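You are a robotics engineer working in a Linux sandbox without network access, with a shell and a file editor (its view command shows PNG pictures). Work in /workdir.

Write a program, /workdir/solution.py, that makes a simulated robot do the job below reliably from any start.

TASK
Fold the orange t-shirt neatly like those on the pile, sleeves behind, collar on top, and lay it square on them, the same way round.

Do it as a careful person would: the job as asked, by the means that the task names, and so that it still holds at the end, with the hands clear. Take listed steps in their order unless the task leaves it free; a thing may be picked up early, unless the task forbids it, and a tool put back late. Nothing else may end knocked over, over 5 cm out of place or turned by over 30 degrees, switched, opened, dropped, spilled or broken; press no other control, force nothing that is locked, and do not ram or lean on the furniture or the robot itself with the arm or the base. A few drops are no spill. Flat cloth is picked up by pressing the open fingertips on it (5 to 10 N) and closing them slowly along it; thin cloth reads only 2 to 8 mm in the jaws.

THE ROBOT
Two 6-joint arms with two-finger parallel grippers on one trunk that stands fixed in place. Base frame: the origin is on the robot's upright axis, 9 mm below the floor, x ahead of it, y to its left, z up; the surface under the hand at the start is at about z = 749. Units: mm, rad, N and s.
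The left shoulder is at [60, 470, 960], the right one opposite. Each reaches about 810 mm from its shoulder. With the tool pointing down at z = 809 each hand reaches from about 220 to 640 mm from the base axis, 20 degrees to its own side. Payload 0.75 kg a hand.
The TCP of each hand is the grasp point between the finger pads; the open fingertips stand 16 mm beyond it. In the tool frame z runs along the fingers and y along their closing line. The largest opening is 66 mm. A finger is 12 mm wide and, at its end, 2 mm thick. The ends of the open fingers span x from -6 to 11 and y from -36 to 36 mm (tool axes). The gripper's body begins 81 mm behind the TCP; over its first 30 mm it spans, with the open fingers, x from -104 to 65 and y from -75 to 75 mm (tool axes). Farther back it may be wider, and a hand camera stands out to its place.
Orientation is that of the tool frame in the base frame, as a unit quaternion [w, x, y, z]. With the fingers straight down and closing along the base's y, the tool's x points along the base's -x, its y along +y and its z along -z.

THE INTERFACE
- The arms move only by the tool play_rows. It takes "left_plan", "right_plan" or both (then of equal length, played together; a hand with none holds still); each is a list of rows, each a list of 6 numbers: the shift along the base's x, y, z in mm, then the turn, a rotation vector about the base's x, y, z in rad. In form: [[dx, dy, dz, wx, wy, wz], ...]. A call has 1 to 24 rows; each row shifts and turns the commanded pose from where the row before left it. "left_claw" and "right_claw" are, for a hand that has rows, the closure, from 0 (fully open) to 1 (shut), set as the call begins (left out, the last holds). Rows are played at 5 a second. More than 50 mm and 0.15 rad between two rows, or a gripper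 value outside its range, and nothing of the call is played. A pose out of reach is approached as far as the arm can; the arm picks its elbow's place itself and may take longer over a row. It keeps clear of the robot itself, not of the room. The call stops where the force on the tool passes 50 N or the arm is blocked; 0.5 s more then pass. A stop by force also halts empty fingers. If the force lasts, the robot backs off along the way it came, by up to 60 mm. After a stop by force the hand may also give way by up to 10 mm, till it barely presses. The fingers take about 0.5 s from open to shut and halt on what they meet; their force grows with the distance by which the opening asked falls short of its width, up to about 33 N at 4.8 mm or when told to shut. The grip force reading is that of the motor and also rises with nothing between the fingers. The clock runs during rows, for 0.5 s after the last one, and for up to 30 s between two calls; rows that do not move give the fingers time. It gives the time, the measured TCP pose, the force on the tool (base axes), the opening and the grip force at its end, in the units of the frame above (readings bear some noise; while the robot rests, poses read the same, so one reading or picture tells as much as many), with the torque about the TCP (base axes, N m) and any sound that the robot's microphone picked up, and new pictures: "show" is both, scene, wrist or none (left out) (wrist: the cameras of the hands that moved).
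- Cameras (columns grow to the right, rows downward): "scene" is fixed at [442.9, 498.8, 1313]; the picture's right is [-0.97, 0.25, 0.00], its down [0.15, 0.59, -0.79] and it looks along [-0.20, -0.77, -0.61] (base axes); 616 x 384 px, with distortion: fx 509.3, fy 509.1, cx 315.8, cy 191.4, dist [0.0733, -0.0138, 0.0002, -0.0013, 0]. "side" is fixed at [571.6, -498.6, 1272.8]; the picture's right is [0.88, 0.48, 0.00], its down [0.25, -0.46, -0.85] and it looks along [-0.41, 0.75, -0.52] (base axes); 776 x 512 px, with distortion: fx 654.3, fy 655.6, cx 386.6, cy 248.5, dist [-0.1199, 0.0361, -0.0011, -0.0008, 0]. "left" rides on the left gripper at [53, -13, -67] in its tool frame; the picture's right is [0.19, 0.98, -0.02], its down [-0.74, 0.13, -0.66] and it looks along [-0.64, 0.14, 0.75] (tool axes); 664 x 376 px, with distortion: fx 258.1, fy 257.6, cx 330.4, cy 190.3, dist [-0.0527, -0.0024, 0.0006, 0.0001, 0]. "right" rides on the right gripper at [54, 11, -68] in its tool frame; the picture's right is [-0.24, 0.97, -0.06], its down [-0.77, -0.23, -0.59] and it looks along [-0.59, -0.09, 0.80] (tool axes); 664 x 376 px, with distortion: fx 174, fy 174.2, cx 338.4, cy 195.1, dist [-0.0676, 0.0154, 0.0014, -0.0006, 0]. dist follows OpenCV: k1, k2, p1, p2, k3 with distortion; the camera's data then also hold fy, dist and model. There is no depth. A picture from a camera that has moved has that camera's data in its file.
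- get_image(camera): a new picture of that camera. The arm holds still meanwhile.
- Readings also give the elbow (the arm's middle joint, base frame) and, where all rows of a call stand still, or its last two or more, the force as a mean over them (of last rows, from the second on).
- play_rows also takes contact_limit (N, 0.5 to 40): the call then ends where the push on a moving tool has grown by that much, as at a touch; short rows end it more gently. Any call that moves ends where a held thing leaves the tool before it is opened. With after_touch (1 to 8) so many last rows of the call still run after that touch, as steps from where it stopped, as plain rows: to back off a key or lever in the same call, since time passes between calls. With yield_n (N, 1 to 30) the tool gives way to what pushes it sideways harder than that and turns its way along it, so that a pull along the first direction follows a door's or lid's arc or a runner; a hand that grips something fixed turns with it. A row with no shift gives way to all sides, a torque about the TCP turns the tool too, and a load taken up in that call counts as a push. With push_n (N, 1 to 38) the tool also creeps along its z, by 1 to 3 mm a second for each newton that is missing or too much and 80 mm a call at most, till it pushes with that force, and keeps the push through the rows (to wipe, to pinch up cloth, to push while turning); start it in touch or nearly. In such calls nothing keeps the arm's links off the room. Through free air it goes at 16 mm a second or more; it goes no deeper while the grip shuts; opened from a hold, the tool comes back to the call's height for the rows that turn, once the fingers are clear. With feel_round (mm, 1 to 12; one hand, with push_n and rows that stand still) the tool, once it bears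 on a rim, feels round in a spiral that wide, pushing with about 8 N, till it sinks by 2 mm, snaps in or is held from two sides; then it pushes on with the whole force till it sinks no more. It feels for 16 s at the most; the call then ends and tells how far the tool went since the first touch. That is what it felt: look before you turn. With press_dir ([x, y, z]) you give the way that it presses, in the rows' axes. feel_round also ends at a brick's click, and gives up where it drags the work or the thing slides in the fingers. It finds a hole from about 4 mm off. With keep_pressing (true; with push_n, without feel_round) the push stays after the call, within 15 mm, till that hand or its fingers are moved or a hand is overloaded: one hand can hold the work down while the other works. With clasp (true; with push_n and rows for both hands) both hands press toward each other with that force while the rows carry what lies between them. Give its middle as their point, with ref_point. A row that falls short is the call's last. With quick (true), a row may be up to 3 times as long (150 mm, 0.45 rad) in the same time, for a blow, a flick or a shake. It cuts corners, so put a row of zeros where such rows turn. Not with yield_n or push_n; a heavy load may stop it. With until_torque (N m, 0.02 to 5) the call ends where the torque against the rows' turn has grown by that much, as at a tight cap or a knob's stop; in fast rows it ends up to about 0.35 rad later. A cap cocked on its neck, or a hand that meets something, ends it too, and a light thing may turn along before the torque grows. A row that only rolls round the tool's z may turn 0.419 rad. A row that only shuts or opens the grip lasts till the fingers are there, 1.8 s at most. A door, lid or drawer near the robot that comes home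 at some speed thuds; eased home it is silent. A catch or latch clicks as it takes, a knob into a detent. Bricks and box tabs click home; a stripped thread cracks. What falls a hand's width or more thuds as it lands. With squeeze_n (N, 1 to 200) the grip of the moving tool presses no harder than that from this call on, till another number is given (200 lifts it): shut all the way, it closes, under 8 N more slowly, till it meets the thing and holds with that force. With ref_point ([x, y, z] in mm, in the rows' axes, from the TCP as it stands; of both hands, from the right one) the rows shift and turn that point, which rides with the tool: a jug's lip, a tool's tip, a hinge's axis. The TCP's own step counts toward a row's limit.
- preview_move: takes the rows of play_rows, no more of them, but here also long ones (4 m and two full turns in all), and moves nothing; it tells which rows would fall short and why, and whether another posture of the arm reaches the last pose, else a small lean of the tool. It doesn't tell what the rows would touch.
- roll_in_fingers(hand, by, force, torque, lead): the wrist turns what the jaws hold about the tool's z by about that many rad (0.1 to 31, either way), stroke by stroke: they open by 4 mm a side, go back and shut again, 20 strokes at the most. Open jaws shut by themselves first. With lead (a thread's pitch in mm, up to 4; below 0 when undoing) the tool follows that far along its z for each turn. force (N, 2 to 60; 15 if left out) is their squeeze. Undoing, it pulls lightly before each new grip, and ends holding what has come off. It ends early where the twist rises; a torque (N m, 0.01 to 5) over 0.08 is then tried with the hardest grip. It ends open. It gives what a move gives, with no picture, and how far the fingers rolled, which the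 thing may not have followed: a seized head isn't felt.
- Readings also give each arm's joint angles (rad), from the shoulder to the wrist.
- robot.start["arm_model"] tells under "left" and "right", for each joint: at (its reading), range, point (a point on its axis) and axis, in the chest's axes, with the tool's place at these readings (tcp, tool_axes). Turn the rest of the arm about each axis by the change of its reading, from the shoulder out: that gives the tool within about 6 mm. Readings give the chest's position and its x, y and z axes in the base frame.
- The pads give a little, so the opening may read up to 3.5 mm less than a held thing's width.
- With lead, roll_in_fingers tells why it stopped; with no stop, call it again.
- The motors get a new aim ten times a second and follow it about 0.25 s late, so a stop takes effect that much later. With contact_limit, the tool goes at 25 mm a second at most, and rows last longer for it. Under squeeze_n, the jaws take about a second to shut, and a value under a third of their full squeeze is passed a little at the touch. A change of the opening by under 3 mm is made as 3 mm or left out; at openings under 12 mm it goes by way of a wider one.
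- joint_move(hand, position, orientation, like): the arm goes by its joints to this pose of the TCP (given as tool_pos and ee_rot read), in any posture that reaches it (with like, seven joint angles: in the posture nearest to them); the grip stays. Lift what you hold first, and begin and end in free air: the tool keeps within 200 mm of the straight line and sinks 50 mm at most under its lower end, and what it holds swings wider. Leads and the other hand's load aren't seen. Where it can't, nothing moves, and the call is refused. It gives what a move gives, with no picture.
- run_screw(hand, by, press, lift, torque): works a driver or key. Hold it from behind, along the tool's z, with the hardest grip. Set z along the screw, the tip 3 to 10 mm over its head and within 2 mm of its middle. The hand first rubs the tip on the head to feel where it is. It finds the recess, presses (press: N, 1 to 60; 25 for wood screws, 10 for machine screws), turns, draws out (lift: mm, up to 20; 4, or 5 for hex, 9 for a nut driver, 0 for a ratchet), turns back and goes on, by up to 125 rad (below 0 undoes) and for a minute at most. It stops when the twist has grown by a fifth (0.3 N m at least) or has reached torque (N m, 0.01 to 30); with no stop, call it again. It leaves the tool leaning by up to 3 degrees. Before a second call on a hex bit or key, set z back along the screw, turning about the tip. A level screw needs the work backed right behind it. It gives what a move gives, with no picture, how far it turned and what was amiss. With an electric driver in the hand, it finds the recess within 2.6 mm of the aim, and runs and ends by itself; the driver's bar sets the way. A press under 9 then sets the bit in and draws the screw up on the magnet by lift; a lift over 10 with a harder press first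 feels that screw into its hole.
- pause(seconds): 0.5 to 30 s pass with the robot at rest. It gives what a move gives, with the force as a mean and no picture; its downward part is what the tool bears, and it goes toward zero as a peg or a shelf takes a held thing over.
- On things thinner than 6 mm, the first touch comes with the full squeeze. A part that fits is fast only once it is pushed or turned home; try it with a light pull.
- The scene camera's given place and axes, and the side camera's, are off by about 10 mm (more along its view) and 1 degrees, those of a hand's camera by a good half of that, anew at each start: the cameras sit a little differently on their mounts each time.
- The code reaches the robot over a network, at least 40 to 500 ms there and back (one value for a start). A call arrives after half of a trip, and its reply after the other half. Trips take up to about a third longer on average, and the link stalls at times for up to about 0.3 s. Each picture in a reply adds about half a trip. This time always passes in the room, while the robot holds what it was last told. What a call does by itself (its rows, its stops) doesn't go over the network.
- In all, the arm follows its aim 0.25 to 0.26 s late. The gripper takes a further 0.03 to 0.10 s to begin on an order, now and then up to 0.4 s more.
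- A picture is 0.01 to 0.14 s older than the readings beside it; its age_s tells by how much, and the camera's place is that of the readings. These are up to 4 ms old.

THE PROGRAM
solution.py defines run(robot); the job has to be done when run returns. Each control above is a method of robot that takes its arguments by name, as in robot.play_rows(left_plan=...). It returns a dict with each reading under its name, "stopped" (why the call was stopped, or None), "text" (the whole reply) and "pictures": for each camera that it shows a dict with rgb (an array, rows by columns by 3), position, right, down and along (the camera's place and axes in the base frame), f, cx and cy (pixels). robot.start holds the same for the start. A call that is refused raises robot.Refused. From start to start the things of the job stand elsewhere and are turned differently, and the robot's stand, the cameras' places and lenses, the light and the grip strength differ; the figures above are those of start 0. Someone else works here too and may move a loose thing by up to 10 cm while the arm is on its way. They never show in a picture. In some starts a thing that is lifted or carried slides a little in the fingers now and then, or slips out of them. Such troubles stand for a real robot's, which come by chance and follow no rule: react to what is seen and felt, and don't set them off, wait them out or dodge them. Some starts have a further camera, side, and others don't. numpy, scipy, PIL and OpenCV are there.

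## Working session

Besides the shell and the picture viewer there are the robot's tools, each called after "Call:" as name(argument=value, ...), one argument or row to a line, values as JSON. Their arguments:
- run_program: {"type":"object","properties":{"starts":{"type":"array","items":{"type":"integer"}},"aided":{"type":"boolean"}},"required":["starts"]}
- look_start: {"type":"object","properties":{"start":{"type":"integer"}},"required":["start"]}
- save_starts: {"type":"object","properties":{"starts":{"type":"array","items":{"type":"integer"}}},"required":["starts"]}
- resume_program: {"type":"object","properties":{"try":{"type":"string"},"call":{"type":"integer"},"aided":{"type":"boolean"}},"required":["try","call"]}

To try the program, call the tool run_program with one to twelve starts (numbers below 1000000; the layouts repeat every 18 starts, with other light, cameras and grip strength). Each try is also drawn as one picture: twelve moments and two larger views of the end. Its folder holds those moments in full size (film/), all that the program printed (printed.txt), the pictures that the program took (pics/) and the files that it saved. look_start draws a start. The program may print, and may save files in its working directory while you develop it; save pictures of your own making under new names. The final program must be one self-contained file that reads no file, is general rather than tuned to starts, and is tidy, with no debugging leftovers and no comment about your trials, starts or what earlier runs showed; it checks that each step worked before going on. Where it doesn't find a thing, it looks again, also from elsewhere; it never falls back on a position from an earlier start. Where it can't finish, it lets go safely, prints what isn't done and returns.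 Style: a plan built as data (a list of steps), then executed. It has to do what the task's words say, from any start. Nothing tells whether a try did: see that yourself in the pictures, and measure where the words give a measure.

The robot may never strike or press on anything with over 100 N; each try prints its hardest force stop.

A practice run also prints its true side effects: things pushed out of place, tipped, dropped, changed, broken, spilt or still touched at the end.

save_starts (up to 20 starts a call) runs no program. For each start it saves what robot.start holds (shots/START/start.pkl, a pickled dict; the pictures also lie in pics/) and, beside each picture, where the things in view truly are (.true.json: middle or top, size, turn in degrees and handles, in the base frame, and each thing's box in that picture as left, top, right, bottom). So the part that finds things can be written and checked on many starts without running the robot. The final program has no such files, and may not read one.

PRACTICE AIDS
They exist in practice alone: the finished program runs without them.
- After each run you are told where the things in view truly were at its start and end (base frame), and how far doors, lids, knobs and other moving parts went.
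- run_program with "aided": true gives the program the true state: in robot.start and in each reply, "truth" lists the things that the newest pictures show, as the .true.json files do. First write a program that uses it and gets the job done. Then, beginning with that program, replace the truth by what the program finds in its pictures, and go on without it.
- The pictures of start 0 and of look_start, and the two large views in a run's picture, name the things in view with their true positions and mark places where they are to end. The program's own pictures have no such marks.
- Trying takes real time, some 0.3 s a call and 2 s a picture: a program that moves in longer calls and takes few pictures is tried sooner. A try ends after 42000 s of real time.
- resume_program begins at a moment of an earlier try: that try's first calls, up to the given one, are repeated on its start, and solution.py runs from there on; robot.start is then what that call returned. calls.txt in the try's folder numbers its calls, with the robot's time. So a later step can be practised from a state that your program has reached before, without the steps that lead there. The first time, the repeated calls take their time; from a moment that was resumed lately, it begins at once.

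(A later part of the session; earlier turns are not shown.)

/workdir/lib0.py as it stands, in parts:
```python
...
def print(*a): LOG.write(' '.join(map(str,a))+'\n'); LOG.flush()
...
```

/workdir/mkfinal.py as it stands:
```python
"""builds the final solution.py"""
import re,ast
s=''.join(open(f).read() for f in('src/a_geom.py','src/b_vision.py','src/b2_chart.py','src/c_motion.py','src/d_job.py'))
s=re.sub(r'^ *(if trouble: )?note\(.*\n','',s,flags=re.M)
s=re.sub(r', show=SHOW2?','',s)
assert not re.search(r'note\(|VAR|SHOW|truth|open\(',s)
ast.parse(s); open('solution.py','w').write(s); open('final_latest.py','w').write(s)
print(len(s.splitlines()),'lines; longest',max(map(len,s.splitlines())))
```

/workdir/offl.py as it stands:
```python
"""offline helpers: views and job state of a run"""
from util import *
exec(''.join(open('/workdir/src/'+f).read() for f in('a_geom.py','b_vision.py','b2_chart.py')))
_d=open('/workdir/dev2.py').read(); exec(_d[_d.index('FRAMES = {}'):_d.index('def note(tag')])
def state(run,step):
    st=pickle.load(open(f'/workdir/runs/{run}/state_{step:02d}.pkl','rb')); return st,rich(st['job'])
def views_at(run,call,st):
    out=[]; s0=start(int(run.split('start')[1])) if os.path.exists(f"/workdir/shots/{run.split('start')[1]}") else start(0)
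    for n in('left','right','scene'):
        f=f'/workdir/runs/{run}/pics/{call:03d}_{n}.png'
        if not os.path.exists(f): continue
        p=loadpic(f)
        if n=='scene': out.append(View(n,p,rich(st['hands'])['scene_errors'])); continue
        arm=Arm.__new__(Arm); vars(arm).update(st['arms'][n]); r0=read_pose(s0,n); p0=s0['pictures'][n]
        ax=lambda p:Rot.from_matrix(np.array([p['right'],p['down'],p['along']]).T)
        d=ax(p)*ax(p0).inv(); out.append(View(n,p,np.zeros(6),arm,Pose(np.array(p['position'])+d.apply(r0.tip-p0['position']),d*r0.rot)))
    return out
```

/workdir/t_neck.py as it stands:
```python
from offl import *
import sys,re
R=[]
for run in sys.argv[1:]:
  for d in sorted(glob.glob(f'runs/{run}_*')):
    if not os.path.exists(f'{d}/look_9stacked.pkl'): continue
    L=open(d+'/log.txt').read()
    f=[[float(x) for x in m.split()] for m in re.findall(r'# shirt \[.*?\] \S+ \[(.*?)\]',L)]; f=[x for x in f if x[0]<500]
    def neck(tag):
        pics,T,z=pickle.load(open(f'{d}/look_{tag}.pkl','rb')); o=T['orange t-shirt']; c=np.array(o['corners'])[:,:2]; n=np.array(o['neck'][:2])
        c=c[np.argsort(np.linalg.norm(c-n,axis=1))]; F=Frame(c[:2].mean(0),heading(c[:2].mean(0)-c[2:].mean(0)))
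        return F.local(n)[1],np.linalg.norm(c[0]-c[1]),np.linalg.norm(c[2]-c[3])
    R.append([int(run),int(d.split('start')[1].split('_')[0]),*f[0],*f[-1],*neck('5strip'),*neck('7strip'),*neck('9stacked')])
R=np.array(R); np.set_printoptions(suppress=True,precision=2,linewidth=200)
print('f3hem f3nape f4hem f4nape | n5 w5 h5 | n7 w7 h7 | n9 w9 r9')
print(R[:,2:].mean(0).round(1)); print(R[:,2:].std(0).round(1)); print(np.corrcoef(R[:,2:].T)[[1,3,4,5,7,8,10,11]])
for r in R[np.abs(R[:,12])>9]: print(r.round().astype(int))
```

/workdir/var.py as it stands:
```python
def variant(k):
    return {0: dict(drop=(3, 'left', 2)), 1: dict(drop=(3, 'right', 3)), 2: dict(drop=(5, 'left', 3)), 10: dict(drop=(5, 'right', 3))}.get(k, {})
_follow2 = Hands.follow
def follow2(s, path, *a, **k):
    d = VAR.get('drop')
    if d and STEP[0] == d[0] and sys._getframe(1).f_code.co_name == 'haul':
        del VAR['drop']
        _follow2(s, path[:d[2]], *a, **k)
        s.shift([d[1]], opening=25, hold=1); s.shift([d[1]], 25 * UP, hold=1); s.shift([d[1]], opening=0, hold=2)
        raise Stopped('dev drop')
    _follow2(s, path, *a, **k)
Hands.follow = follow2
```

Call:
run_program(
  starts=[54,37,38,64,61,57,59,66,68,70,71,65],
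  aided=true,
)

```text
start 54: the program ran to its end; ended at 265 s after 103 calls; force stops 0; side effects: none; picture: runs/052_start54/film.png
truly, at the start (base frame, mm): orange t-shirt middle [426.0, 54.0, 751.0], its own corners (two of the hem, then the upper outer ends) [[197.0, -117.0, 751.0], [191.0, 216.0, 751.0], [535.0, 309.0, 752.0], [545.0, -196.0, 752.0]], the middle of its top edge [628.0, 58.0, 751.0], 100% lying open; folded blue kids t-shirt middle [365.0, -447.0, 779.0]; folded teal kids t-shirt middle [362.0, -439.0, 759.0]
truly, at the end (base frame, mm): orange t-shirt middle [352.0, -446.0, 800.0], its own corners (two of the hem, then the upper outer ends) [[441.0, -487.0, 800.0], [428.0, -495.0, 807.0], [408.0, -413.0, 806.0], [349.0, -391.0, 796.0]], the middle of its top edge [445.0, -509.0, 806.0], 26% lying open; folded blue kids t-shirt middle [366.0, -452.0, 777.0]; folded teal kids t-shirt middle [363.0, -446.0, 758.0]
The orange shirt lies folded on the pile.

start 37: the program ran to its end; ended at 255 s after 102 calls; force stops 0; side effects: none; picture: runs/052_start37/film.png
truly, at the start (base frame, mm): orange t-shirt middle [454.0, 50.0, 741.0], its own corners (two of the hem, then the upper outer ends) [[183.0, -40.0, 740.0], [282.0, 278.0, 741.0], [639.0, 256.0, 741.0], [488.0, -225.0, 741.0]], the middle of its top edge [647.0, -11.0, 740.0], 100% lying open; folded blue kids t-shirt middle [322.0, -393.0, 769.0]; folded teal kids t-shirt middle [314.0, -390.0, 748.0]
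truly, at the end (base frame, mm): orange t-shirt middle [319.0, -392.0, 789.0], its own corners (two of the hem, then the upper outer ends) [[399.0, -337.0, 788.0], [414.0, -374.0, 793.0], [319.0, -366.0, 799.0], [287.0, -357.0, 785.0]], the middle of its top edge [421.0, -347.0, 783.0], 28% lying open; folded blue kids t-shirt middle [337.0, -384.0, 766.0]; folded teal kids t-shirt middle [330.0, -383.0, 747.0]
The orange shirt lies folded on the pile.

start 38: the program ran to its end; ended at 260 s after 100 calls; force stops 0; side effects: none; picture: runs/052_start38/film.png
truly, at the start (base frame, mm): orange t-shirt middle [434.0, 70.0, 735.0], its own corners (two of the hem, then the upper outer ends) [[217.0, -114.0, 735.0], [190.0, 218.0, 735.0], [528.0, 331.0, 736.0], [569.0, -172.0, 736.0]], the middle of its top edge [636.0, 87.0, 734.0], 100% lying open; folded blue kids t-shirt middle [395.0, -358.0, 763.0]; folded teal kids t-shirt middle [387.0, -355.0, 743.0]
truly, at the end (base frame, mm): orange t-shirt middle [398.0, -355.0, 783.0], its own corners (two of the hem, then the upper outer ends) [[479.0, -307.0, 784.0], [487.0, -328.0, 787.0], [419.0, -332.0, 785.0], [371.0, -314.0, 776.0]], the middle of its top edge [496.0, -304.0, 778.0], 27% lying open; folded blue kids t-shirt middle [420.0, -341.0, 761.0]; folded teal kids t-shirt middle [414.0, -340.0, 742.0]
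truly, parts that move: socket switch turns from -7 (shut) to 7 (open) degrees: -7 at the start, -7 to -7 on the way, -7 at the end
The orange shirt lies folded on the pile.

start 64: the program ran to its end; ended at 242 s after 103 calls; force stops 0; side effects: none; picture: runs/052_start64/film.png
truly, at the start (base frame, mm): orange t-shirt middle [453.0, 52.0, 739.0], its own corners (two of the hem, then the upper outer ends) [[218.0, -110.0, 738.0], [224.0, 223.0, 739.0], [571.0, 302.0, 740.0], [563.0, -202.0, 739.0]], the middle of its top edge [655.0, 49.0, 738.0], 100% lying open; folded blue kids t-shirt middle [492.0, -397.0, 767.0]; folded teal kids t-shirt middle [485.0, -393.0, 746.0]
truly, at the end (base frame, mm): orange t-shirt middle [489.0, -391.0, 787.0], its own corners (two of the hem, then the upper outer ends) [[575.0, -337.0, 788.0], [569.0, -368.0, 791.0], [514.0, -336.0, 793.0], [471.0, -354.0, 777.0]], the middle of its top edge [590.0, -343.0, 785.0], 27% lying open; folded blue kids t-shirt middle [506.0, -380.0, 765.0]; folded teal kids t-shirt middle [499.0, -380.0, 746.0]
truly, parts that move: socket switch turns from -7 (shut) to 7 (open) degrees: -7 at the start, -7 to -7 on the way, -7 at the end; second socket switch turns from -7 (shut) to 7 (open) degrees: 7 at the start, 7 to 7 on the way, 7 at the end
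The orange shirt lies folded on the pile.

start 61: the program ran to its end; ended at 212 s after 80 calls; force stops 0; side effects: none; picture: runs/052_start61/film.png
truly, at the start (base frame, mm): orange t-shirt middle [428.0, 58.0, 741.0], its own corners (two of the hem, then the upper outer ends) [[202.0, -117.0, 741.0], [190.0, 216.0, 741.0], [533.0, 314.0, 742.0], [551.0, -190.0, 742.0]], the middle of its top edge [630.0, 65.0, 741.0], 100% lying open; folded blue kids t-shirt middle [352.0, -408.0, 769.0]; folded teal kids t-shirt middle [345.0, -404.0, 749.0]
truly, at the end (base frame, mm): orange t-shirt middle [356.0, -407.0, 789.0], its own corners (two of the hem, then the upper outer ends) [[446.0, -365.0, 790.0], [455.0, -401.0, 789.0], [378.0, -378.0, 782.0], [314.0, -352.0, 788.0]], the middle of its top edge [461.0, -372.0, 789.0], 27% lying open; folded blue kids t-shirt middle [376.0, -401.0, 767.0]; folded teal kids t-shirt middle [369.0, -399.0, 748.0]
truly, parts that move: socket switch turns from -7 (shut) to 7 (open) degrees: -7 at the start, -7 to -7 on the way, -7 at the end; second socket switch turns from -7 (shut) to 7 (open) degrees: 7 at the start, 7 to 7 on the way, 7 at the end
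The orange shirt lies folded on the pile.

start 57: the program ran to its end; ended at 229 s after 84 calls; force stops 0; side effects: none; picture: runs/052_start57/film.png
truly, at the start (base frame, mm): orange t-shirt middle [443.0, 148.0, 750.0], its own corners (two of the hem, then the upper outer ends) [[209.0, -16.0, 749.0], [213.0, 317.0, 750.0], [560.0, 399.0, 750.0], [555.0, -106.0, 750.0]], the middle of its top edge [645.0, 146.0, 749.0], 100% lying open; folded blue kids t-shirt middle [487.0, -297.0, 778.0]; folded teal kids t-shirt middle [479.0, -294.0, 757.0]
truly, at the end (base frame, mm): orange t-shirt middle [476.0, -294.0, 798.0], its own corners (two of the hem, then the upper outer ends) [[562.0, -237.0, 799.0], [566.0, -281.0, 796.0], [506.0, -353.0, 793.0], [402.0, -264.0, 803.0]], the middle of its top edge [572.0, -227.0, 798.0], 28% lying open; folded blue kids t-shirt middle [492.0, -280.0, 776.0]; folded teal kids t-shirt middle [486.0, -279.0, 757.0]
truly, parts that move: socket switch turns from -7 (shut) to 7 (open) degrees: -7 at the start, -7 to -7 on the way, -7 at the end; second socket switch turns from -7 (shut) to 7 (open) degrees: 7 at the start, 7 to 7 on the way, 7 at the end
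The orange shirt lies folded on the pile.

start 59: the program ran to its end; ended at 226 s after 82 calls; force stops 0; side effects: none; picture: runs/052_start59/film.png
truly, at the start (base frame, mm): orange t-shirt middle [462.0, 50.0, 746.0], its own corners (two of the hem, then the upper outer ends) [[243.0, -133.0, 745.0], [219.0, 199.0, 746.0], [558.0, 310.0, 746.0], [595.0, -193.0, 746.0]], the middle of its top edge [664.0, 65.0, 745.0], 100% lying open; folded blue kids t-shirt middle [351.0, -357.0, 774.0]; folded teal kids t-shirt middle [344.0, -352.0, 753.0]
truly, at the end (base frame, mm): orange t-shirt middle [350.0, -359.0, 794.0], its own corners (two of the hem, then the upper outer ends) [[446.0, -331.0, 796.0], [448.0, -359.0, 796.0], [369.0, -301.0, 794.0], [349.0, -320.0, 783.0]], the middle of its top edge [458.0, -341.0, 799.0], 27% lying open; folded blue kids t-shirt middle [366.0, -355.0, 772.0]; folded teal kids t-shirt middle [359.0, -352.0, 753.0]
The orange shirt lies folded on the pile.

start 66: the program ran to its end; ended at 209 s after 89 calls; force stops 0; side effects: none; picture: runs/052_start66/film.png
truly, at the start (base frame, mm): orange t-shirt middle [491.0, -32.0, 738.0], its own corners (two of the hem, then the upper outer ends) [[326.0, -266.0, 737.0], [217.0, 49.0, 738.0], [517.0, 244.0, 739.0], [681.0, -233.0, 739.0]], the middle of its top edge [682.0, 34.0, 737.0], 100% lying open; folded blue kids t-shirt middle [355.0, -532.0, 766.0]; folded teal kids t-shirt middle [352.0, -524.0, 745.0]
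truly, at the end (base frame, mm): orange t-shirt middle [355.0, -522.0, 786.0], its own corners (two of the hem, then the upper outer ends) [[457.0, -547.0, 787.0], [449.0, -579.0, 788.0], [381.0, -513.0, 772.0], [323.0, -431.0, 786.0]], the middle of its top edge [457.0, -558.0, 786.0], 27% lying open; folded blue kids t-shirt middle [375.0, -530.0, 764.0]; folded teal kids t-shirt middle [371.0, -525.0, 745.0]
The orange shirt lies folded on the pile.

start 68: the program ran to its end; ended at 203 s after 86 calls; force stops 0; side effects: none; picture: runs/052_start68/film.png
truly, at the start (base frame, mm): orange t-shirt middle [468.0, 156.0, 744.0], its own corners (two of the hem, then the upper outer ends) [[334.0, -96.0, 743.0], [186.0, 202.0, 744.0], [458.0, 433.0, 744.0], [683.0, -19.0, 744.0]], the middle of its top edge [649.0, 246.0, 743.0], 100% lying open; folded blue kids t-shirt middle [450.0, -352.0, 772.0]; folded teal kids t-shirt middle [447.0, -345.0, 751.0]
truly, at the end (base frame, mm): orange t-shirt middle [430.0, -350.0, 792.0], its own corners (two of the hem, then the upper outer ends) [[512.0, -384.0, 800.0], [510.0, -399.0, 797.0], [487.0, -307.0, 793.0], [445.0, -325.0, 780.0]], the middle of its top edge [529.0, -402.0, 794.0], 26% lying open; folded blue kids t-shirt middle [451.0, -355.0, 769.0]; folded teal kids t-shirt middle [449.0, -349.0, 751.0]
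The orange shirt lies folded on the pile.

start 70: the program ran to its end; ended at 199 s after 83 calls; force stops 0; side effects: none; picture: runs/052_start70/film.png
truly, at the start (base frame, mm): orange t-shirt middle [455.0, -81.0, 740.0], its own corners (two of the hem, then the upper outer ends) [[205.0, -218.0, 740.0], [245.0, 112.0, 740.0], [599.0, 155.0, 740.0], [538.0, -346.0, 741.0]], the middle of its top edge [656.0, -106.0, 739.0], 100% lying open; folded blue kids t-shirt middle [384.0, -523.0, 768.0]; folded teal kids t-shirt middle [379.0, -516.0, 748.0]; socket switch middle [815.0, -542.0, 1025.0], turned to -7.0 degrees (shut -7.0, open 7.0)
truly, at the end (base frame, mm): orange t-shirt middle [381.0, -508.0, 787.0], its own corners (two of the hem, then the upper outer ends) [[478.0, -504.0, 787.0], [474.0, -539.0, 787.0], [390.0, -492.0, 773.0], [369.0, -445.0, 784.0]], the middle of its top edge [492.0, -528.0, 781.0], 28% lying open; folded blue kids t-shirt middle [401.0, -509.0, 766.0]; folded teal kids t-shirt middle [396.0, -505.0, 747.0]
truly, parts that move: socket switch turns from -7 (shut) to 7 (open) degrees: -7 at the start, -7 to -7 on the way, -7 at the end
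The orange shirt lies folded on the pile.

start 71: the program ran to its end; ended at 236 s after 92 calls; force stops 0; side effects: none; picture: runs/052_start71/film.png
truly, at the start (base frame, mm): orange t-shirt middle [466.0, 27.0, 746.0], its own corners (two of the hem, then the upper outer ends) [[190.0, -47.0, 746.0], [308.0, 264.0, 746.0], [663.0, 222.0, 747.0], [484.0, -250.0, 747.0]], the middle of its top edge [655.0, -45.0, 746.0], 100% lying open; folded blue kids t-shirt middle [316.0, -423.0, 774.0]; folded teal kids t-shirt middle [311.0, -417.0, 754.0]
truly, at the end (base frame, mm): orange t-shirt middle [300.0, -419.0, 795.0], its own corners (two of the hem, then the upper outer ends) [[387.0, -424.0, 794.0], [390.0, -444.0, 795.0], [303.0, -470.0, 788.0], [260.0, -354.0, 796.0]], the middle of its top edge [415.0, -438.0, 787.0], 27% lying open; folded blue kids t-shirt middle [319.0, -420.0, 772.0]; folded teal kids t-shirt middle [313.0, -416.0, 753.0]
The orange shirt lies folded on the pile.

start 65: the program ran to its end; ended at 209 s after 82 calls; force stops 0; side effects: none; picture: runs/052_start65/film.png
truly, at the start (base frame, mm): orange t-shirt middle [486.0, 125.0, 735.0], its own corners (two of the hem, then the upper outer ends) [[279.0, -72.0, 734.0], [234.0, 258.0, 734.0], [565.0, 391.0, 735.0], [634.0, -109.0, 735.0]], the middle of its top edge [687.0, 153.0, 734.0], 100% lying open; folded blue kids t-shirt middle [461.0, -283.0, 762.0]; folded teal kids t-shirt middle [454.0, -278.0, 742.0]
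truly, at the end (base frame, mm): orange t-shirt middle [447.0, -279.0, 783.0], its own corners (two of the hem, then the upper outer ends) [[538.0, -251.0, 783.0], [534.0, -289.0, 783.0], [464.0, -330.0, 778.0], [437.0, -264.0, 771.0]], the middle of its top edge [560.0, -255.0, 777.0], 28% lying open; folded blue kids t-shirt middle [460.0, -273.0, 761.0]; folded teal kids t-shirt middle [455.0, -270.0, 741.0]
The orange shirt lies folded on the pile.
```

```bash
cd /workdir && ./rs 052 'stacked|TROUBLE' 220; python t_clr.py 052 | tail -11; python fin.py 052; grep -h 'shift<pinch' runs/052*/log.txt | sed 's/.*pinch[^ ]* \(.\).* w \([0-9.]*\).*/\1\2/' | tr '\n' ' '
```

```text
37 T lost 3 7 @23|T the cloth slipped out of the fingers @24|T check @29|stacked (354,-93 32° 208x185) [0.6 -0.6] -2.5 1.6 @92
38 T lost 3 7 @38|T the cloth slipped out of the fingers @39|T check @44|stacked (361,-94 37° 209x181) [-6.3 -2.2] 1.2 9.8 @90
54 T lost 3 7 @23|T the cloth slipped out of the fingers @24|T check @29|stacked (361,-100 37° 209x179) [3.3 -4.8] 0.2 8.9 @93
57 stacked (351,-94 38° 209x187) [-1.9 -2.3] 1.4 3.1 @74
59 stacked (359,-89 36° 210x182) [5.1 -3.5] 1.1 5.7 @72
61 stacked (341,-93 36° 206x184) [-2.1 -0.4] 2.3 3.5 @70
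64 T lost 3 7 @40|T the cloth slipped out of the fingers @41|T check @46|stacked (357,-94 37° 208x182) [-0.4 -6.2] 0.3 6.4 @93
65 stacked (355,-96 35° 214x189) [2.1 -5.3] -0.7 6.3 @72
66 stacked (347,-92 35° 207x186) [-0.9 2.6] 0.7 4.9 @78
68 stacked (362,-98 36° 211x174) [-2. -6.5] 0.7 10 @76
70 stacked (350,-89 34° 210x194) [1.3 -2.1] -0.4 8.4 @73
71 stacked (361,-98 35° 209x183) [1.8 -2.6] 0.9 3.0 @82
seen-model hover-model hover-seen clearance
('near', 'left') [ 0.2 -0.1 -0.3  9.9] [4.1 5.4 5.2 5.1] [ -8.2 -10.   -9.6   2.8] [ 4.8  8.   7.2 19.5]
('near', 'right') [-9.2 -8.5  0.7  9.3] [7.2 7.  2.3 2.3] [-29.2 -27.   -4.6   5.8] [-2.2  0.   4.1 14.7]
('far', 'left') [ 9.4 16.6  7.2 -3.6] [5.8 3.8 5.1 3.8] [  2.7  10.   -1.8 -11.2] [20.8 24.  13.9  2.7]
('far', 'right') [1.8 4.9 3.1 6.4] [2.2 3.5 2.  2.6] [-1.3  0.   0.5  0. ] [ 6.  13.   7.   9.1]
fold: near nape, near hem, far nape, far hem, tips [78.1 96.1 75.9 96.7 46.8 72.7] [ 6.8  4.9  4.8  5.2 11.5  6.5]
('near', 'left') slope [0.15, 76.68] r 0.11 tip r -0.25
('near', 'right') slope [-0.1, 97.12] r -0.05 tip r -0.09
('far', 'left') slope [-0.84, 72.86] r -0.67 tip r 0.60
('far', 'right') slope [0.25, 95.11] r 0.12 tip r 0.10
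37 203 x 181 out 6
38 200 x 179 out 3
54 212 x 181 out 3
57 208 x 181 out 3
59 205 x 175 out 1
61 207 x 185 out 4
64 207 x 178 out 3
65 212 x 186 out 3
66 210 x 181 out 3
68 215 x 175 out 3
70 202 x 189 out 2
71 230 x 191 out 4
```

View /workdir/v/m.png

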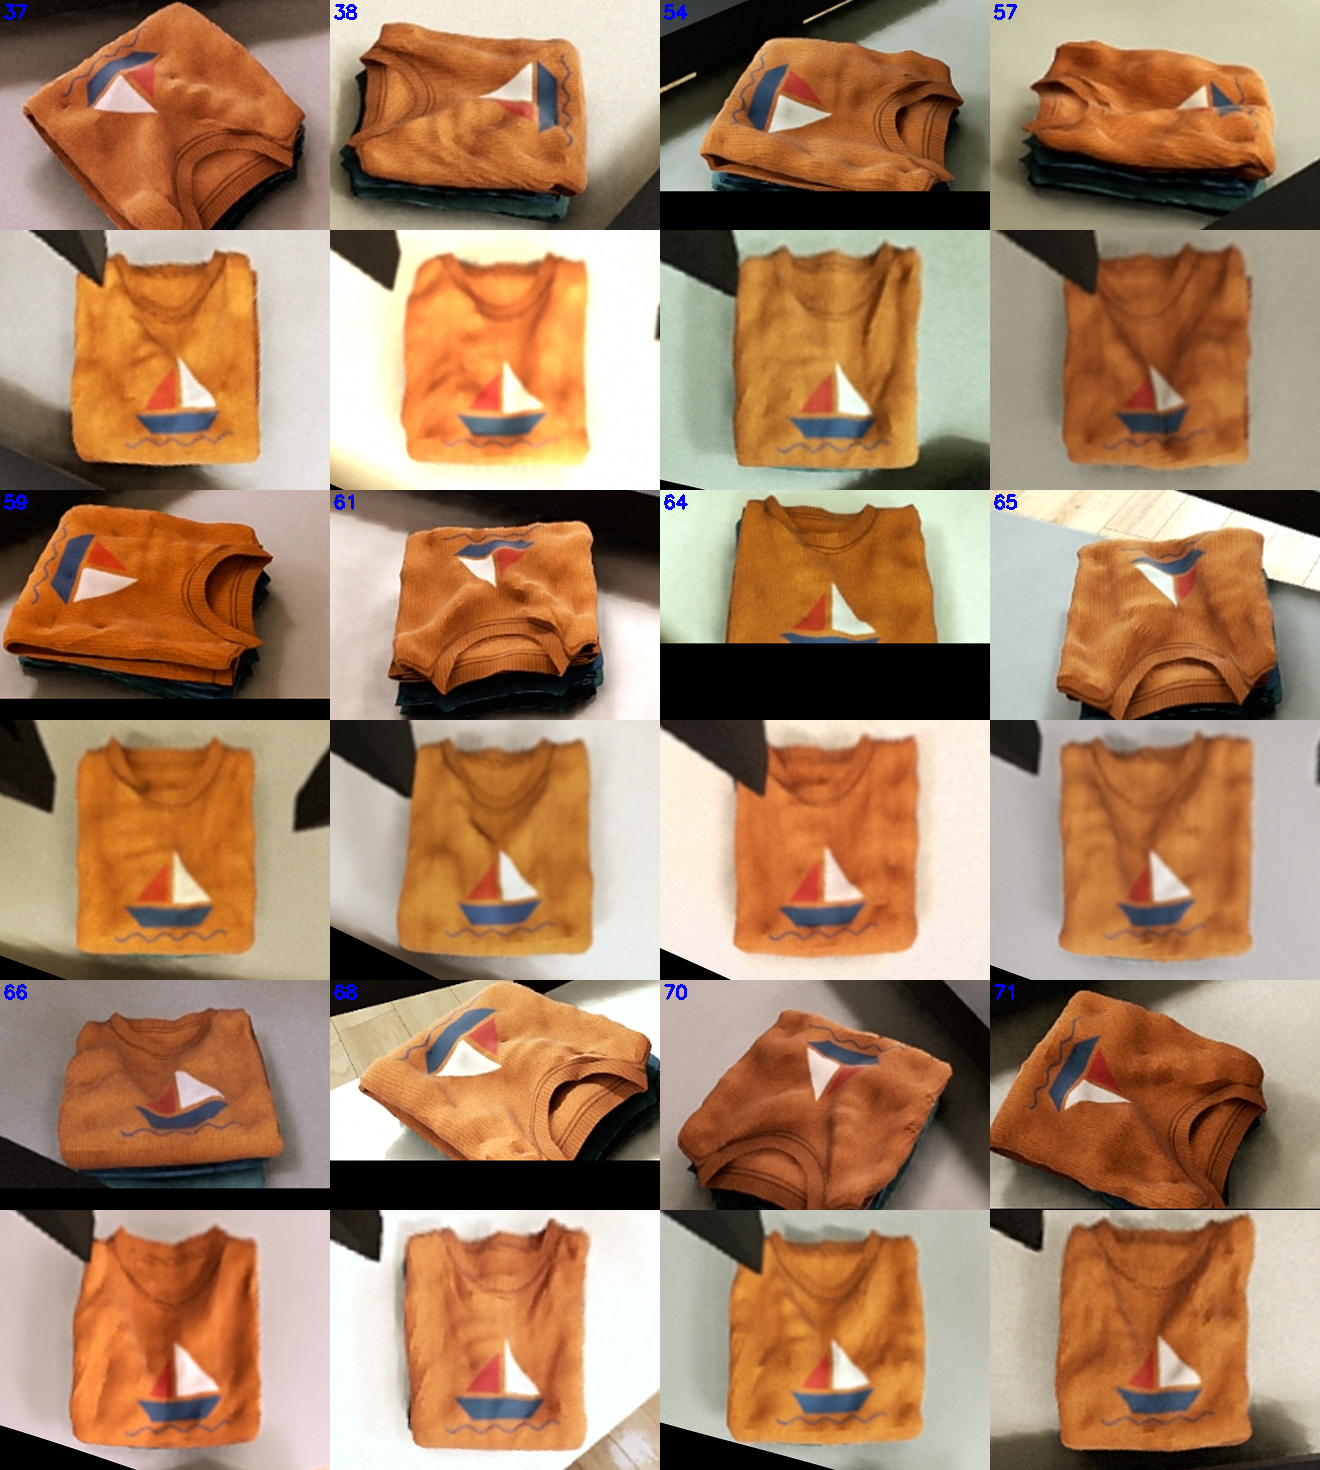

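```bash
cd /workdir && cat t_end.py; python t_end.py 052 11returned; python t_neck.py 052 | tail -14; printf 'def variant(k):\n    return {}\n' > var.py; python mkfinal.py; cp solution.py final_053.py; rm -rf src_053; cp -r src src_053; python -m pyflakes solution.py 2>&1 | head; python - <<'E'
import ast,re
s=open('/workdir/solution.py').read(); t=ast.parse(s)
names=[n.name for n in ast.walk(t) if isinstance(n,(ast.FunctionDef,ast.ClassDef))]+[x.id for n in t.body if isinstance(n,ast.Assign) for x in ast.walk(n.targets[0]) if isinstance(x,ast.Name)]
print('unused',[n for n in names if len(re.findall(r'\b'+n+r'\b',s))<2])
E
```

```text
from offl import *
import sys
for d in sorted(glob.glob(f'runs/{sys.argv[1]}_*'),key=lambda d:int(d.split('start')[1].split('_')[0])):
    try: pics,T,z=pickle.load(open(f'{d}/look_{sys.argv[2]}.pkl','rb'))
    except Exception: continue
    o=T['orange t-shirt']; B=np.array(T['folded blue kids t-shirt']['corners'])[:,:2]; st,job=state(d[5:],9)
    f0=job['home'] if 'returned' in sys.argv[2] else job['pile'].frame; B=B[np.argsort(f0.local(B)[:,0])]
    F=Frame(B.mean(0),heading(B[2:].mean(0)-B[:2].mean(0))); f=lambda p:F.local(np.array(p)[...,:2]).round().astype(int).tolist()
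    print(d.split('start')[1],('hem %s neck %s O %s B %s teal %s top %.0f'%(f(o['own_corners'][:2]),f(o['neck']),sorted(f(o['corners'])),sorted(f(B))[::3],f(T['folded teal kids t-shirt']['centre']),o['top_z']-z)).replace(', ',',').replace('],[',' '))
37 hem [[82,29 81,-11]] neck [98,11] O [[-113,90 -107,-84 81,105 94,-79]] B [[-111,69 106,78]] teal [0,13] top 72
38 hem [[73,16 73,-6]] neck [90,12] O [[-116,85 -108,-94 74,95 92,-71]] B [[-110,69 111,79]] teal [1,11] top 71
54 hem [[88,19 81,5]] neck [103,3] O [[-113,84 -96,-90 91,90 101,-77]] B [[-111,69 112,78]] teal [0,12] top 71
57 hem [[95,11 80,-31]] neck [108,16] O [[-102,-92 -100,86 88,-96 98,89]] B [[-100,-69 100,92]] teal [8,5] top 75
59 hem [[88,26 88,-2]] neck [99,15] O [[-112,87 -95,-93 93,93 101,-78]] B [[-112,69 112,79]] teal [-1,11] top 72
61 hem [[82,27 83,-10]] neck [95,17] O [[-111,95 -100,-92 81,95 92,-79]] B [[-111,69 110,78]] teal [-1,10] top 74
64 hem [[85,26 70,-2]] neck [98,16] O [[-113,79 -97,-91 86,95 94,-81]] B [[-110,69 114,80]] teal [0,9] top 74
65 hem [[93,9 83,-28]] neck [114,1] O [[-95,-100 -88,93 99,-97 105,82]] B [[-99,-70 100,91]] teal [8,5] top 75
66 hem [[96,11 99,-22]] neck [99,1] O [[-100,-88 -98,92 104,-90 104,81]] B [[-99,70 100,-91]] teal [7,4] top 71
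68 hem [[80,0 85,-14]] neck [103,-9] O [[-107,-91 -100,80 94,-92 97,76]] B [[-100,-69 99,92]] teal [8,5] top 68
70 hem [[80,30 84,-5]] neck [99,9] O [[-115,90 -100,-95 82,97 100,-74]] B [[-110,69 111,79]] teal [0,11] top 73
71 hem [[73,16 79,-4]] neck [103,7] O [[-110,89 -98,-91 96,85 104,-71]] B [[-112,69 110,79]] teal [-1,10] top 74
[ 78.9 111.1  72.3  79.7  -1.1 154.1 159.6  -3.5 151.1 161.9   3.8 175.5 177.6]
[24.8 71.3  6.   6.5  4.3  8.2  4.9  6.7  8.6  5.6  7.7  7.2  8.1]
[[ 0.96  1.   -0.42 -0.61  0.42 -0.32 -0.04  0.37 -0.23 -0.15 -0.46  0.24 -0.23]
 [-0.61 -0.61  0.18  1.   -0.57  0.63 -0.   -0.56  0.34  0.17  0.63  0.31  0.36]
 [ 0.53  0.42  0.13 -0.57  1.   -0.33  0.02  0.92  0.25 -0.26 -0.65 -0.27 -0.11]
 [-0.28 -0.32  0.32  0.63 -0.33  1.    0.36 -0.45  0.71  0.48  0.53  0.3   0.57]
 [ 0.44  0.37 -0.02 -0.56  0.92 -0.45 -0.17  1.    0.24 -0.45 -0.72 -0.35 -0.05]
 [-0.14 -0.23  0.38  0.34  0.25  0.71  0.31  0.24  1.    0.19  0.12  0.    0.72]
 [-0.38 -0.46  0.52  0.63 -0.65  0.53  0.52 -0.72  0.12  0.71  1.    0.65  0.42]
 [ 0.32  0.24  0.2   0.31 -0.27  0.3   0.41 -0.35  0.    0.44  0.65  1.    0.19]]
[ 52  57  70  84  75  86  -8 160 163 -17 144 174  20 188 178]
[ 52  61  69  73  74  76  -5 153 162  -4 153 164  11 180 186]
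[ 52  64  65  81  72  82  -8 159 161 -17 142 163  10 175 170]
[ 52  65  70  93  71  95  -5 171 160  -8 169 161  11 183 192]
1133 lines; longest 120
python3.13: No module named pyflakes
unused ['run']
```

Call:
run_program(
  starts=[72,73,74,75,76,77,78,79,80,81,82,83],
)

```text
start 72: the program ran to its end; ended at 223 s after 86 calls; force stops 0; side effects: none; picture: runs/053_start72/film.png
truly, at the start (base frame, mm): orange t-shirt middle [426.0, 54.0, 751.0], its own corners (two of the hem, then the upper outer ends) [[197.0, -117.0, 751.0], [191.0, 216.0, 751.0], [535.0, 309.0, 752.0], [545.0, -196.0, 752.0]], the middle of its top edge [628.0, 58.0, 751.0], 100% lying open; folded blue kids t-shirt middle [365.0, -447.0, 779.0]; folded teal kids t-shirt middle [362.0, -439.0, 759.0]
truly, at the end (base frame, mm): orange t-shirt middle [349.0, -442.0, 800.0], its own corners (two of the hem, then the upper outer ends) [[429.0, -482.0, 799.0], [420.0, -510.0, 800.0], [301.0, -500.0, 798.0], [340.0, -366.0, 802.0]], the middle of its top edge [456.0, -496.0, 792.0], 28% lying open; folded blue kids t-shirt middle [365.0, -450.0, 777.0]; folded teal kids t-shirt middle [362.0, -444.0, 758.0]
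The orange shirt lies folded on the pile.

start 73: the program ran to its end; ended at 197 s after 81 calls; force stops 0; side effects: none; picture: runs/053_start73/film.png
truly, at the start (base frame, mm): orange t-shirt middle [454.0, 50.0, 741.0], its own corners (two of the hem, then the upper outer ends) [[183.0, -40.0, 740.0], [282.0, 278.0, 741.0], [639.0, 256.0, 741.0], [488.0, -225.0, 741.0]], the middle of its top edge [647.0, -11.0, 740.0], 100% lying open; folded blue kids t-shirt middle [322.0, -393.0, 769.0]; folded teal kids t-shirt middle [314.0, -390.0, 748.0]
truly, at the end (base frame, mm): orange t-shirt middle [317.0, -391.0, 789.0], its own corners (two of the hem, then the upper outer ends) [[401.0, -362.0, 788.0], [413.0, -376.0, 788.0], [342.0, -450.0, 786.0], [262.0, -357.0, 787.0]], the middle of its top edge [421.0, -344.0, 782.0], 27% lying open; folded blue kids t-shirt middle [335.0, -384.0, 766.0]; folded teal kids t-shirt middle [327.0, -384.0, 747.0]
truly, parts that move: socket switch turns from -7 (shut) to 7 (open) degrees: -7 at the start, -7 to -7 on the way, -7 at the end
The orange shirt lies folded on the pile.

start 74: the program ran to its end; ended at 201 s after 85 calls; force stops 0; side effects: none; picture: runs/053_start74/film.png
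truly, at the start (base frame, mm): orange t-shirt middle [434.0, 70.0, 735.0], its own corners (two of the hem, then the upper outer ends) [[217.0, -114.0, 735.0], [190.0, 218.0, 735.0], [528.0, 331.0, 736.0], [569.0, -172.0, 736.0]], the middle of its top edge [636.0, 87.0, 734.0], 100% lying open; folded blue kids t-shirt middle [395.0, -358.0, 763.0]; folded teal kids t-shirt middle [387.0, -355.0, 743.0]
truly, at the end (base frame, mm): orange t-shirt middle [388.0, -360.0, 784.0], its own corners (two of the hem, then the upper outer ends) [[468.0, -307.0, 782.0], [482.0, -344.0, 784.0], [413.0, -399.0, 777.0], [325.0, -323.0, 782.0]], the middle of its top edge [495.0, -315.0, 778.0], 27% lying open; folded blue kids t-shirt middle [409.0, -349.0, 761.0]; folded teal kids t-shirt middle [401.0, -348.0, 742.0]
The orange shirt lies folded on the pile.

start 75: the program ran to its end; ended at 215 s after 90 calls; force stops 0; side effects: none; picture: runs/053_start75/film.png
truly, at the start (base frame, mm): orange t-shirt middle [443.0, 148.0, 750.0], its own corners (two of the hem, then the upper outer ends) [[209.0, -16.0, 749.0], [213.0, 317.0, 750.0], [560.0, 399.0, 750.0], [554.0, -106.0, 750.0]], the middle of its top edge [645.0, 145.0, 749.0], 100% lying open; folded blue kids t-shirt middle [487.0, -297.0, 778.0]; folded teal kids t-shirt middle [479.0, -294.0, 757.0]
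truly, at the end (base frame, mm): orange t-shirt middle [473.0, -299.0, 799.0], its own corners (two of the hem, then the upper outer ends) [[557.0, -252.0, 798.0], [561.0, -275.0, 801.0], [500.0, -261.0, 794.0], [375.0, -246.0, 800.0]], the middle of its top edge [574.0, -249.0, 795.0], 27% lying open; folded blue kids t-shirt middle [494.0, -288.0, 776.0]; folded teal kids t-shirt middle [488.0, -287.0, 757.0]
truly, parts that move: socket switch turns from -7 (shut) to 7 (open) degrees: -7 at the start, -7 to -7 on the way, -7 at the end; second socket switch turns from -7 (shut) to 7 (open) degrees: 7 at the start, 7 to 7 on the way, 7 at the end
The orange shirt lies folded on the pile.

start 76: the program ran to its end; ended at 201 s after 79 calls; force stops 0; side effects: none; picture: runs/053_start76/film.png
truly, at the start (base frame, mm): orange t-shirt middle [419.0, 124.0, 732.0], its own corners (two of the hem, then the upper outer ends) [[185.0, -38.0, 732.0], [190.0, 295.0, 732.0], [538.0, 375.0, 733.0], [530.0, -130.0, 733.0]], the middle of its top edge [622.0, 121.0, 732.0], 100% lying open
truly, at the end (base frame, mm): orange t-shirt middle [506.0, -337.0, 781.0], its own corners (two of the hem, then the upper outer ends) [[599.0, -324.0, 785.0], [598.0, -345.0, 784.0], [542.0, -286.0, 784.0], [481.0, -301.0, 770.0]], the middle of its top edge [618.0, -321.0, 785.0], 27% lying open; folded blue kids t-shirt middle [524.0, -335.0, 758.0]; folded teal kids t-shirt middle [520.0, -331.0, 739.0]; socket switch middle [884.0, -356.0, 1017.0], turned to -7.0 degrees (shut -7.0, open 7.0); second socket switch middle [882.0, -385.0, 1017.0], turned to 7.0 degrees (shut -7.0, open 7.0)
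truly, parts that move: socket switch turns from -7 (shut) to 7 (open) degrees: -7 at the start, -7 to -7 on the way, -7 at the end; second socket switch turns from -7 (shut) to 7 (open) degrees: 7 at the start, 7 to 7 on the way, 7 at the end
The orange shirt lies folded on the pile.

start 77: the program ran to its end; ended at 212 s after 82 calls; force stops 0; side effects: none; picture: runs/053_start77/film.png
truly, at the start (base frame, mm): orange t-shirt middle [462.0, 50.0, 746.0], its own corners (two of the hem, then the upper outer ends) [[243.0, -133.0, 745.0], [219.0, 199.0, 746.0], [558.0, 310.0, 746.0], [595.0, -193.0, 746.0]], the middle of its top edge [664.0, 65.0, 745.0], 100% lying open; folded blue kids t-shirt middle [351.0, -357.0, 774.0]; folded teal kids t-shirt middle [344.0, -352.0, 753.0]
truly, at the end (base frame, mm): orange t-shirt middle [341.0, -361.0, 793.0], its own corners (two of the hem, then the upper outer ends) [[435.0, -333.0, 793.0], [437.0, -372.0, 796.0], [352.0, -402.0, 787.0], [300.0, -305.0, 792.0]], the middle of its top edge [455.0, -348.0, 789.0], 27% lying open; folded blue kids t-shirt middle [359.0, -358.0, 772.0]; folded teal kids t-shirt middle [353.0, -355.0, 753.0]
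The orange shirt lies folded on the pile.

start 78: the program ran to its end; ended at 215 s after 80 calls; force stops 0; side effects: none; picture: runs/053_start78/film.png
truly, at the start (base frame, mm): orange t-shirt middle [437.0, 25.0, 751.0], its own corners (two of the hem, then the upper outer ends) [[194.0, -126.0, 750.0], [216.0, 206.0, 751.0], [567.0, 269.0, 751.0], [534.0, -234.0, 751.0]], the middle of its top edge [639.0, 12.0, 750.0], 100% lying open; folded blue kids t-shirt middle [414.0, -426.0, 779.0]; folded teal kids t-shirt middle [406.0, -428.0, 758.0]
truly, at the end (base frame, mm): orange t-shirt middle [424.0, -425.0, 798.0], its own corners (two of the hem, then the upper outer ends) [[460.0, -336.0, 799.0], [475.0, -345.0, 802.0], [496.0, -455.0, 798.0], [383.0, -406.0, 790.0]], the middle of its top edge [475.0, -325.0, 795.0], 27% lying open; folded blue kids t-shirt middle [428.0, -408.0, 776.0]; folded teal kids t-shirt middle [421.0, -411.0, 757.0]
The orange shirt lies folded on the pile.

start 79: the program ran to its end; ended at 196 s after 86 calls; force stops 0; side effects: none; picture: runs/053_start79/film.png
truly, at the start (base frame, mm): orange t-shirt middle [428.0, 58.0, 741.0], its own corners (two of the hem, then the upper outer ends) [[202.0, -117.0, 741.0], [190.0, 216.0, 741.0], [533.0, 314.0, 742.0], [551.0, -190.0, 742.0]], the middle of its top edge [630.0, 65.0, 741.0], 100% lying open; folded blue kids t-shirt middle [352.0, -408.0, 769.0]; folded teal kids t-shirt middle [345.0, -404.0, 749.0]
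truly, at the end (base frame, mm): orange t-shirt middle [356.0, -411.0, 789.0], its own corners (two of the hem, then the upper outer ends) [[445.0, -372.0, 789.0], [450.0, -404.0, 792.0], [360.0, -449.0, 783.0], [334.0, -371.0, 783.0]], the middle of its top edge [463.0, -384.0, 785.0], 27% lying open; folded blue kids t-shirt middle [368.0, -405.0, 767.0]; folded teal kids t-shirt middle [363.0, -401.0, 748.0]
truly, parts that move: socket switch turns from -7 (shut) to 7 (open) degrees: -7 at the start, -7 to -7 on the way, -7 at the end; second socket switch turns from -7 (shut) to 7 (open) degrees: 7 at the start, 7 to 7 on the way, 7 at the end
The orange shirt lies folded on the pile.

start 80: the program ran to its end; ended at 215 s after 82 calls; force stops 0; side effects: none; picture: runs/053_start80/film.png
truly, at the start (base frame, mm): orange t-shirt middle [502.0, 137.0, 736.0], its own corners (two of the hem, then the upper outer ends) [[286.0, -49.0, 736.0], [256.0, 282.0, 736.0], [594.0, 398.0, 737.0], [638.0, -104.0, 737.0]], the middle of its top edge [704.0, 155.0, 736.0], 100% lying open; folded blue kids t-shirt middle [517.0, -346.0, 764.0]; folded teal kids t-shirt middle [511.0, -340.0, 744.0]
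truly, at the end (base frame, mm): orange t-shirt middle [500.0, -346.0, 785.0], its own corners (two of the hem, then the upper outer ends) [[602.0, -332.0, 786.0], [596.0, -367.0, 784.0], [503.0, -415.0, 786.0], [458.0, -306.0, 782.0]], the middle of its top edge [615.0, -354.0, 779.0], 26% lying open; folded blue kids t-shirt middle [514.0, -349.0, 762.0]; folded teal kids t-shirt middle [514.0, -344.0, 743.0]
The orange shirt lies folded on the pile.

start 81: the program ran to its end; ended at 204 s after 88 calls; force stops 0; side effects: none; picture: runs/053_start81/film.png
truly, at the start (base frame, mm): orange t-shirt middle [458.0, 109.0, 745.0], its own corners (two of the hem, then the upper outer ends) [[212.0, -35.0, 745.0], [243.0, 297.0, 745.0], [596.0, 349.0, 746.0], [548.0, -153.0, 746.0]], the middle of its top edge [660.0, 90.0, 745.0], 100% lying open; folded blue kids t-shirt middle [544.0, -319.0, 773.0]; folded teal kids t-shirt middle [540.0, -311.0, 753.0]
truly, at the end (base frame, mm): orange t-shirt middle [521.0, -313.0, 793.0], its own corners (two of the hem, then the upper outer ends) [[611.0, -327.0, 795.0], [608.0, -346.0, 798.0], [563.0, -274.0, 799.0], [501.0, -254.0, 790.0]], the middle of its top edge [630.0, -348.0, 794.0], 27% lying open; folded blue kids t-shirt middle [539.0, -318.0, 771.0]; folded teal kids t-shirt middle [537.0, -313.0, 752.0]
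truly, parts that move: socket switch turns from -7 (shut) to 7 (open) degrees: -7 at the start, -7 to -7 on the way, -7 at the end; second socket switch turns from -7 (shut) to 7 (open) degrees: 7 at the start, 7 to 7 on the way, 7 at the end
The orange shirt lies folded on the pile.

start 82: the program ran to its end; ended at 242 s after 79 calls; force stops 0; side effects: none; picture: runs/053_start82/film.png
truly, at the start (base frame, mm): orange t-shirt middle [453.0, 52.0, 739.0], its own corners (two of the hem, then the upper outer ends) [[218.0, -110.0, 738.0], [224.0, 223.0, 739.0], [571.0, 302.0, 740.0], [563.0, -202.0, 739.0]], the middle of its top edge [655.0, 49.0, 738.0], 100% lying open; folded blue kids t-shirt middle [492.0, -397.0, 767.0]; folded teal kids t-shirt middle [485.0, -393.0, 746.0]
truly, at the end (base frame, mm): orange t-shirt middle [484.0, -396.0, 786.0], its own corners (two of the hem, then the upper outer ends) [[565.0, -350.0, 790.0], [579.0, -380.0, 792.0], [498.0, -334.0, 783.0], [494.0, -365.0, 777.0]], the middle of its top edge [592.0, -363.0, 791.0], 26% lying open; folded blue kids t-shirt middle [502.0, -387.0, 764.0]; folded teal kids t-shirt middle [495.0, -386.0, 746.0]
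truly, parts that move: socket switch turns from -7 (shut) to 7 (open) degrees: -7 at the start, -7 to -7 on the way, -7 at the end; second socket switch turns from -7 (shut) to 7 (open) degrees: 7 at the start, 7 to 7 on the way, 7 at the end
The orange shirt lies folded on the pile.

start 83: the program ran to its end; ended at 204 s after 85 calls; force stops 0; side effects: none; picture: runs/053_start83/film.png
truly, at the start (base frame, mm): orange t-shirt middle [486.0, 125.0, 735.0], its own corners (two of the hem, then the upper outer ends) [[279.0, -72.0, 734.0], [234.0, 258.0, 734.0], [565.0, 391.0, 735.0], [634.0, -109.0, 735.0]], the middle of its top edge [687.0, 153.0, 734.0], 100% lying open; folded blue kids t-shirt middle [461.0, -283.0, 762.0]; folded teal kids t-shirt middle [454.0, -278.0, 742.0]
truly, at the end (base frame, mm): orange t-shirt middle [449.0, -283.0, 783.0], its own corners (two of the hem, then the upper outer ends) [[545.0, -267.0, 783.0], [537.0, -284.0, 783.0], [472.0, -362.0, 783.0], [391.0, -240.0, 781.0]], the middle of its top edge [558.0, -255.0, 777.0], 26% lying open; folded blue kids t-shirt middle [466.0, -278.0, 761.0]; folded teal kids t-shirt middle [461.0, -274.0, 741.0]
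The orange shirt lies folded on the pile.
```

```bash
cd /workdir && python fin.py 053
```

```text
72 214 x 181 out 4
73 209 x 184 out 8
74 207 x 181 out 5
75 216 x 183 out 3
76 220 x 183 out 4
77 207 x 177 out 5
78 181 x 202 out 7
79 210 x 184 out 3
80 214 x 185 out 2
81 211 x 180 out 7
82 201 x 168 out 2
83 208 x 179 out 3
```

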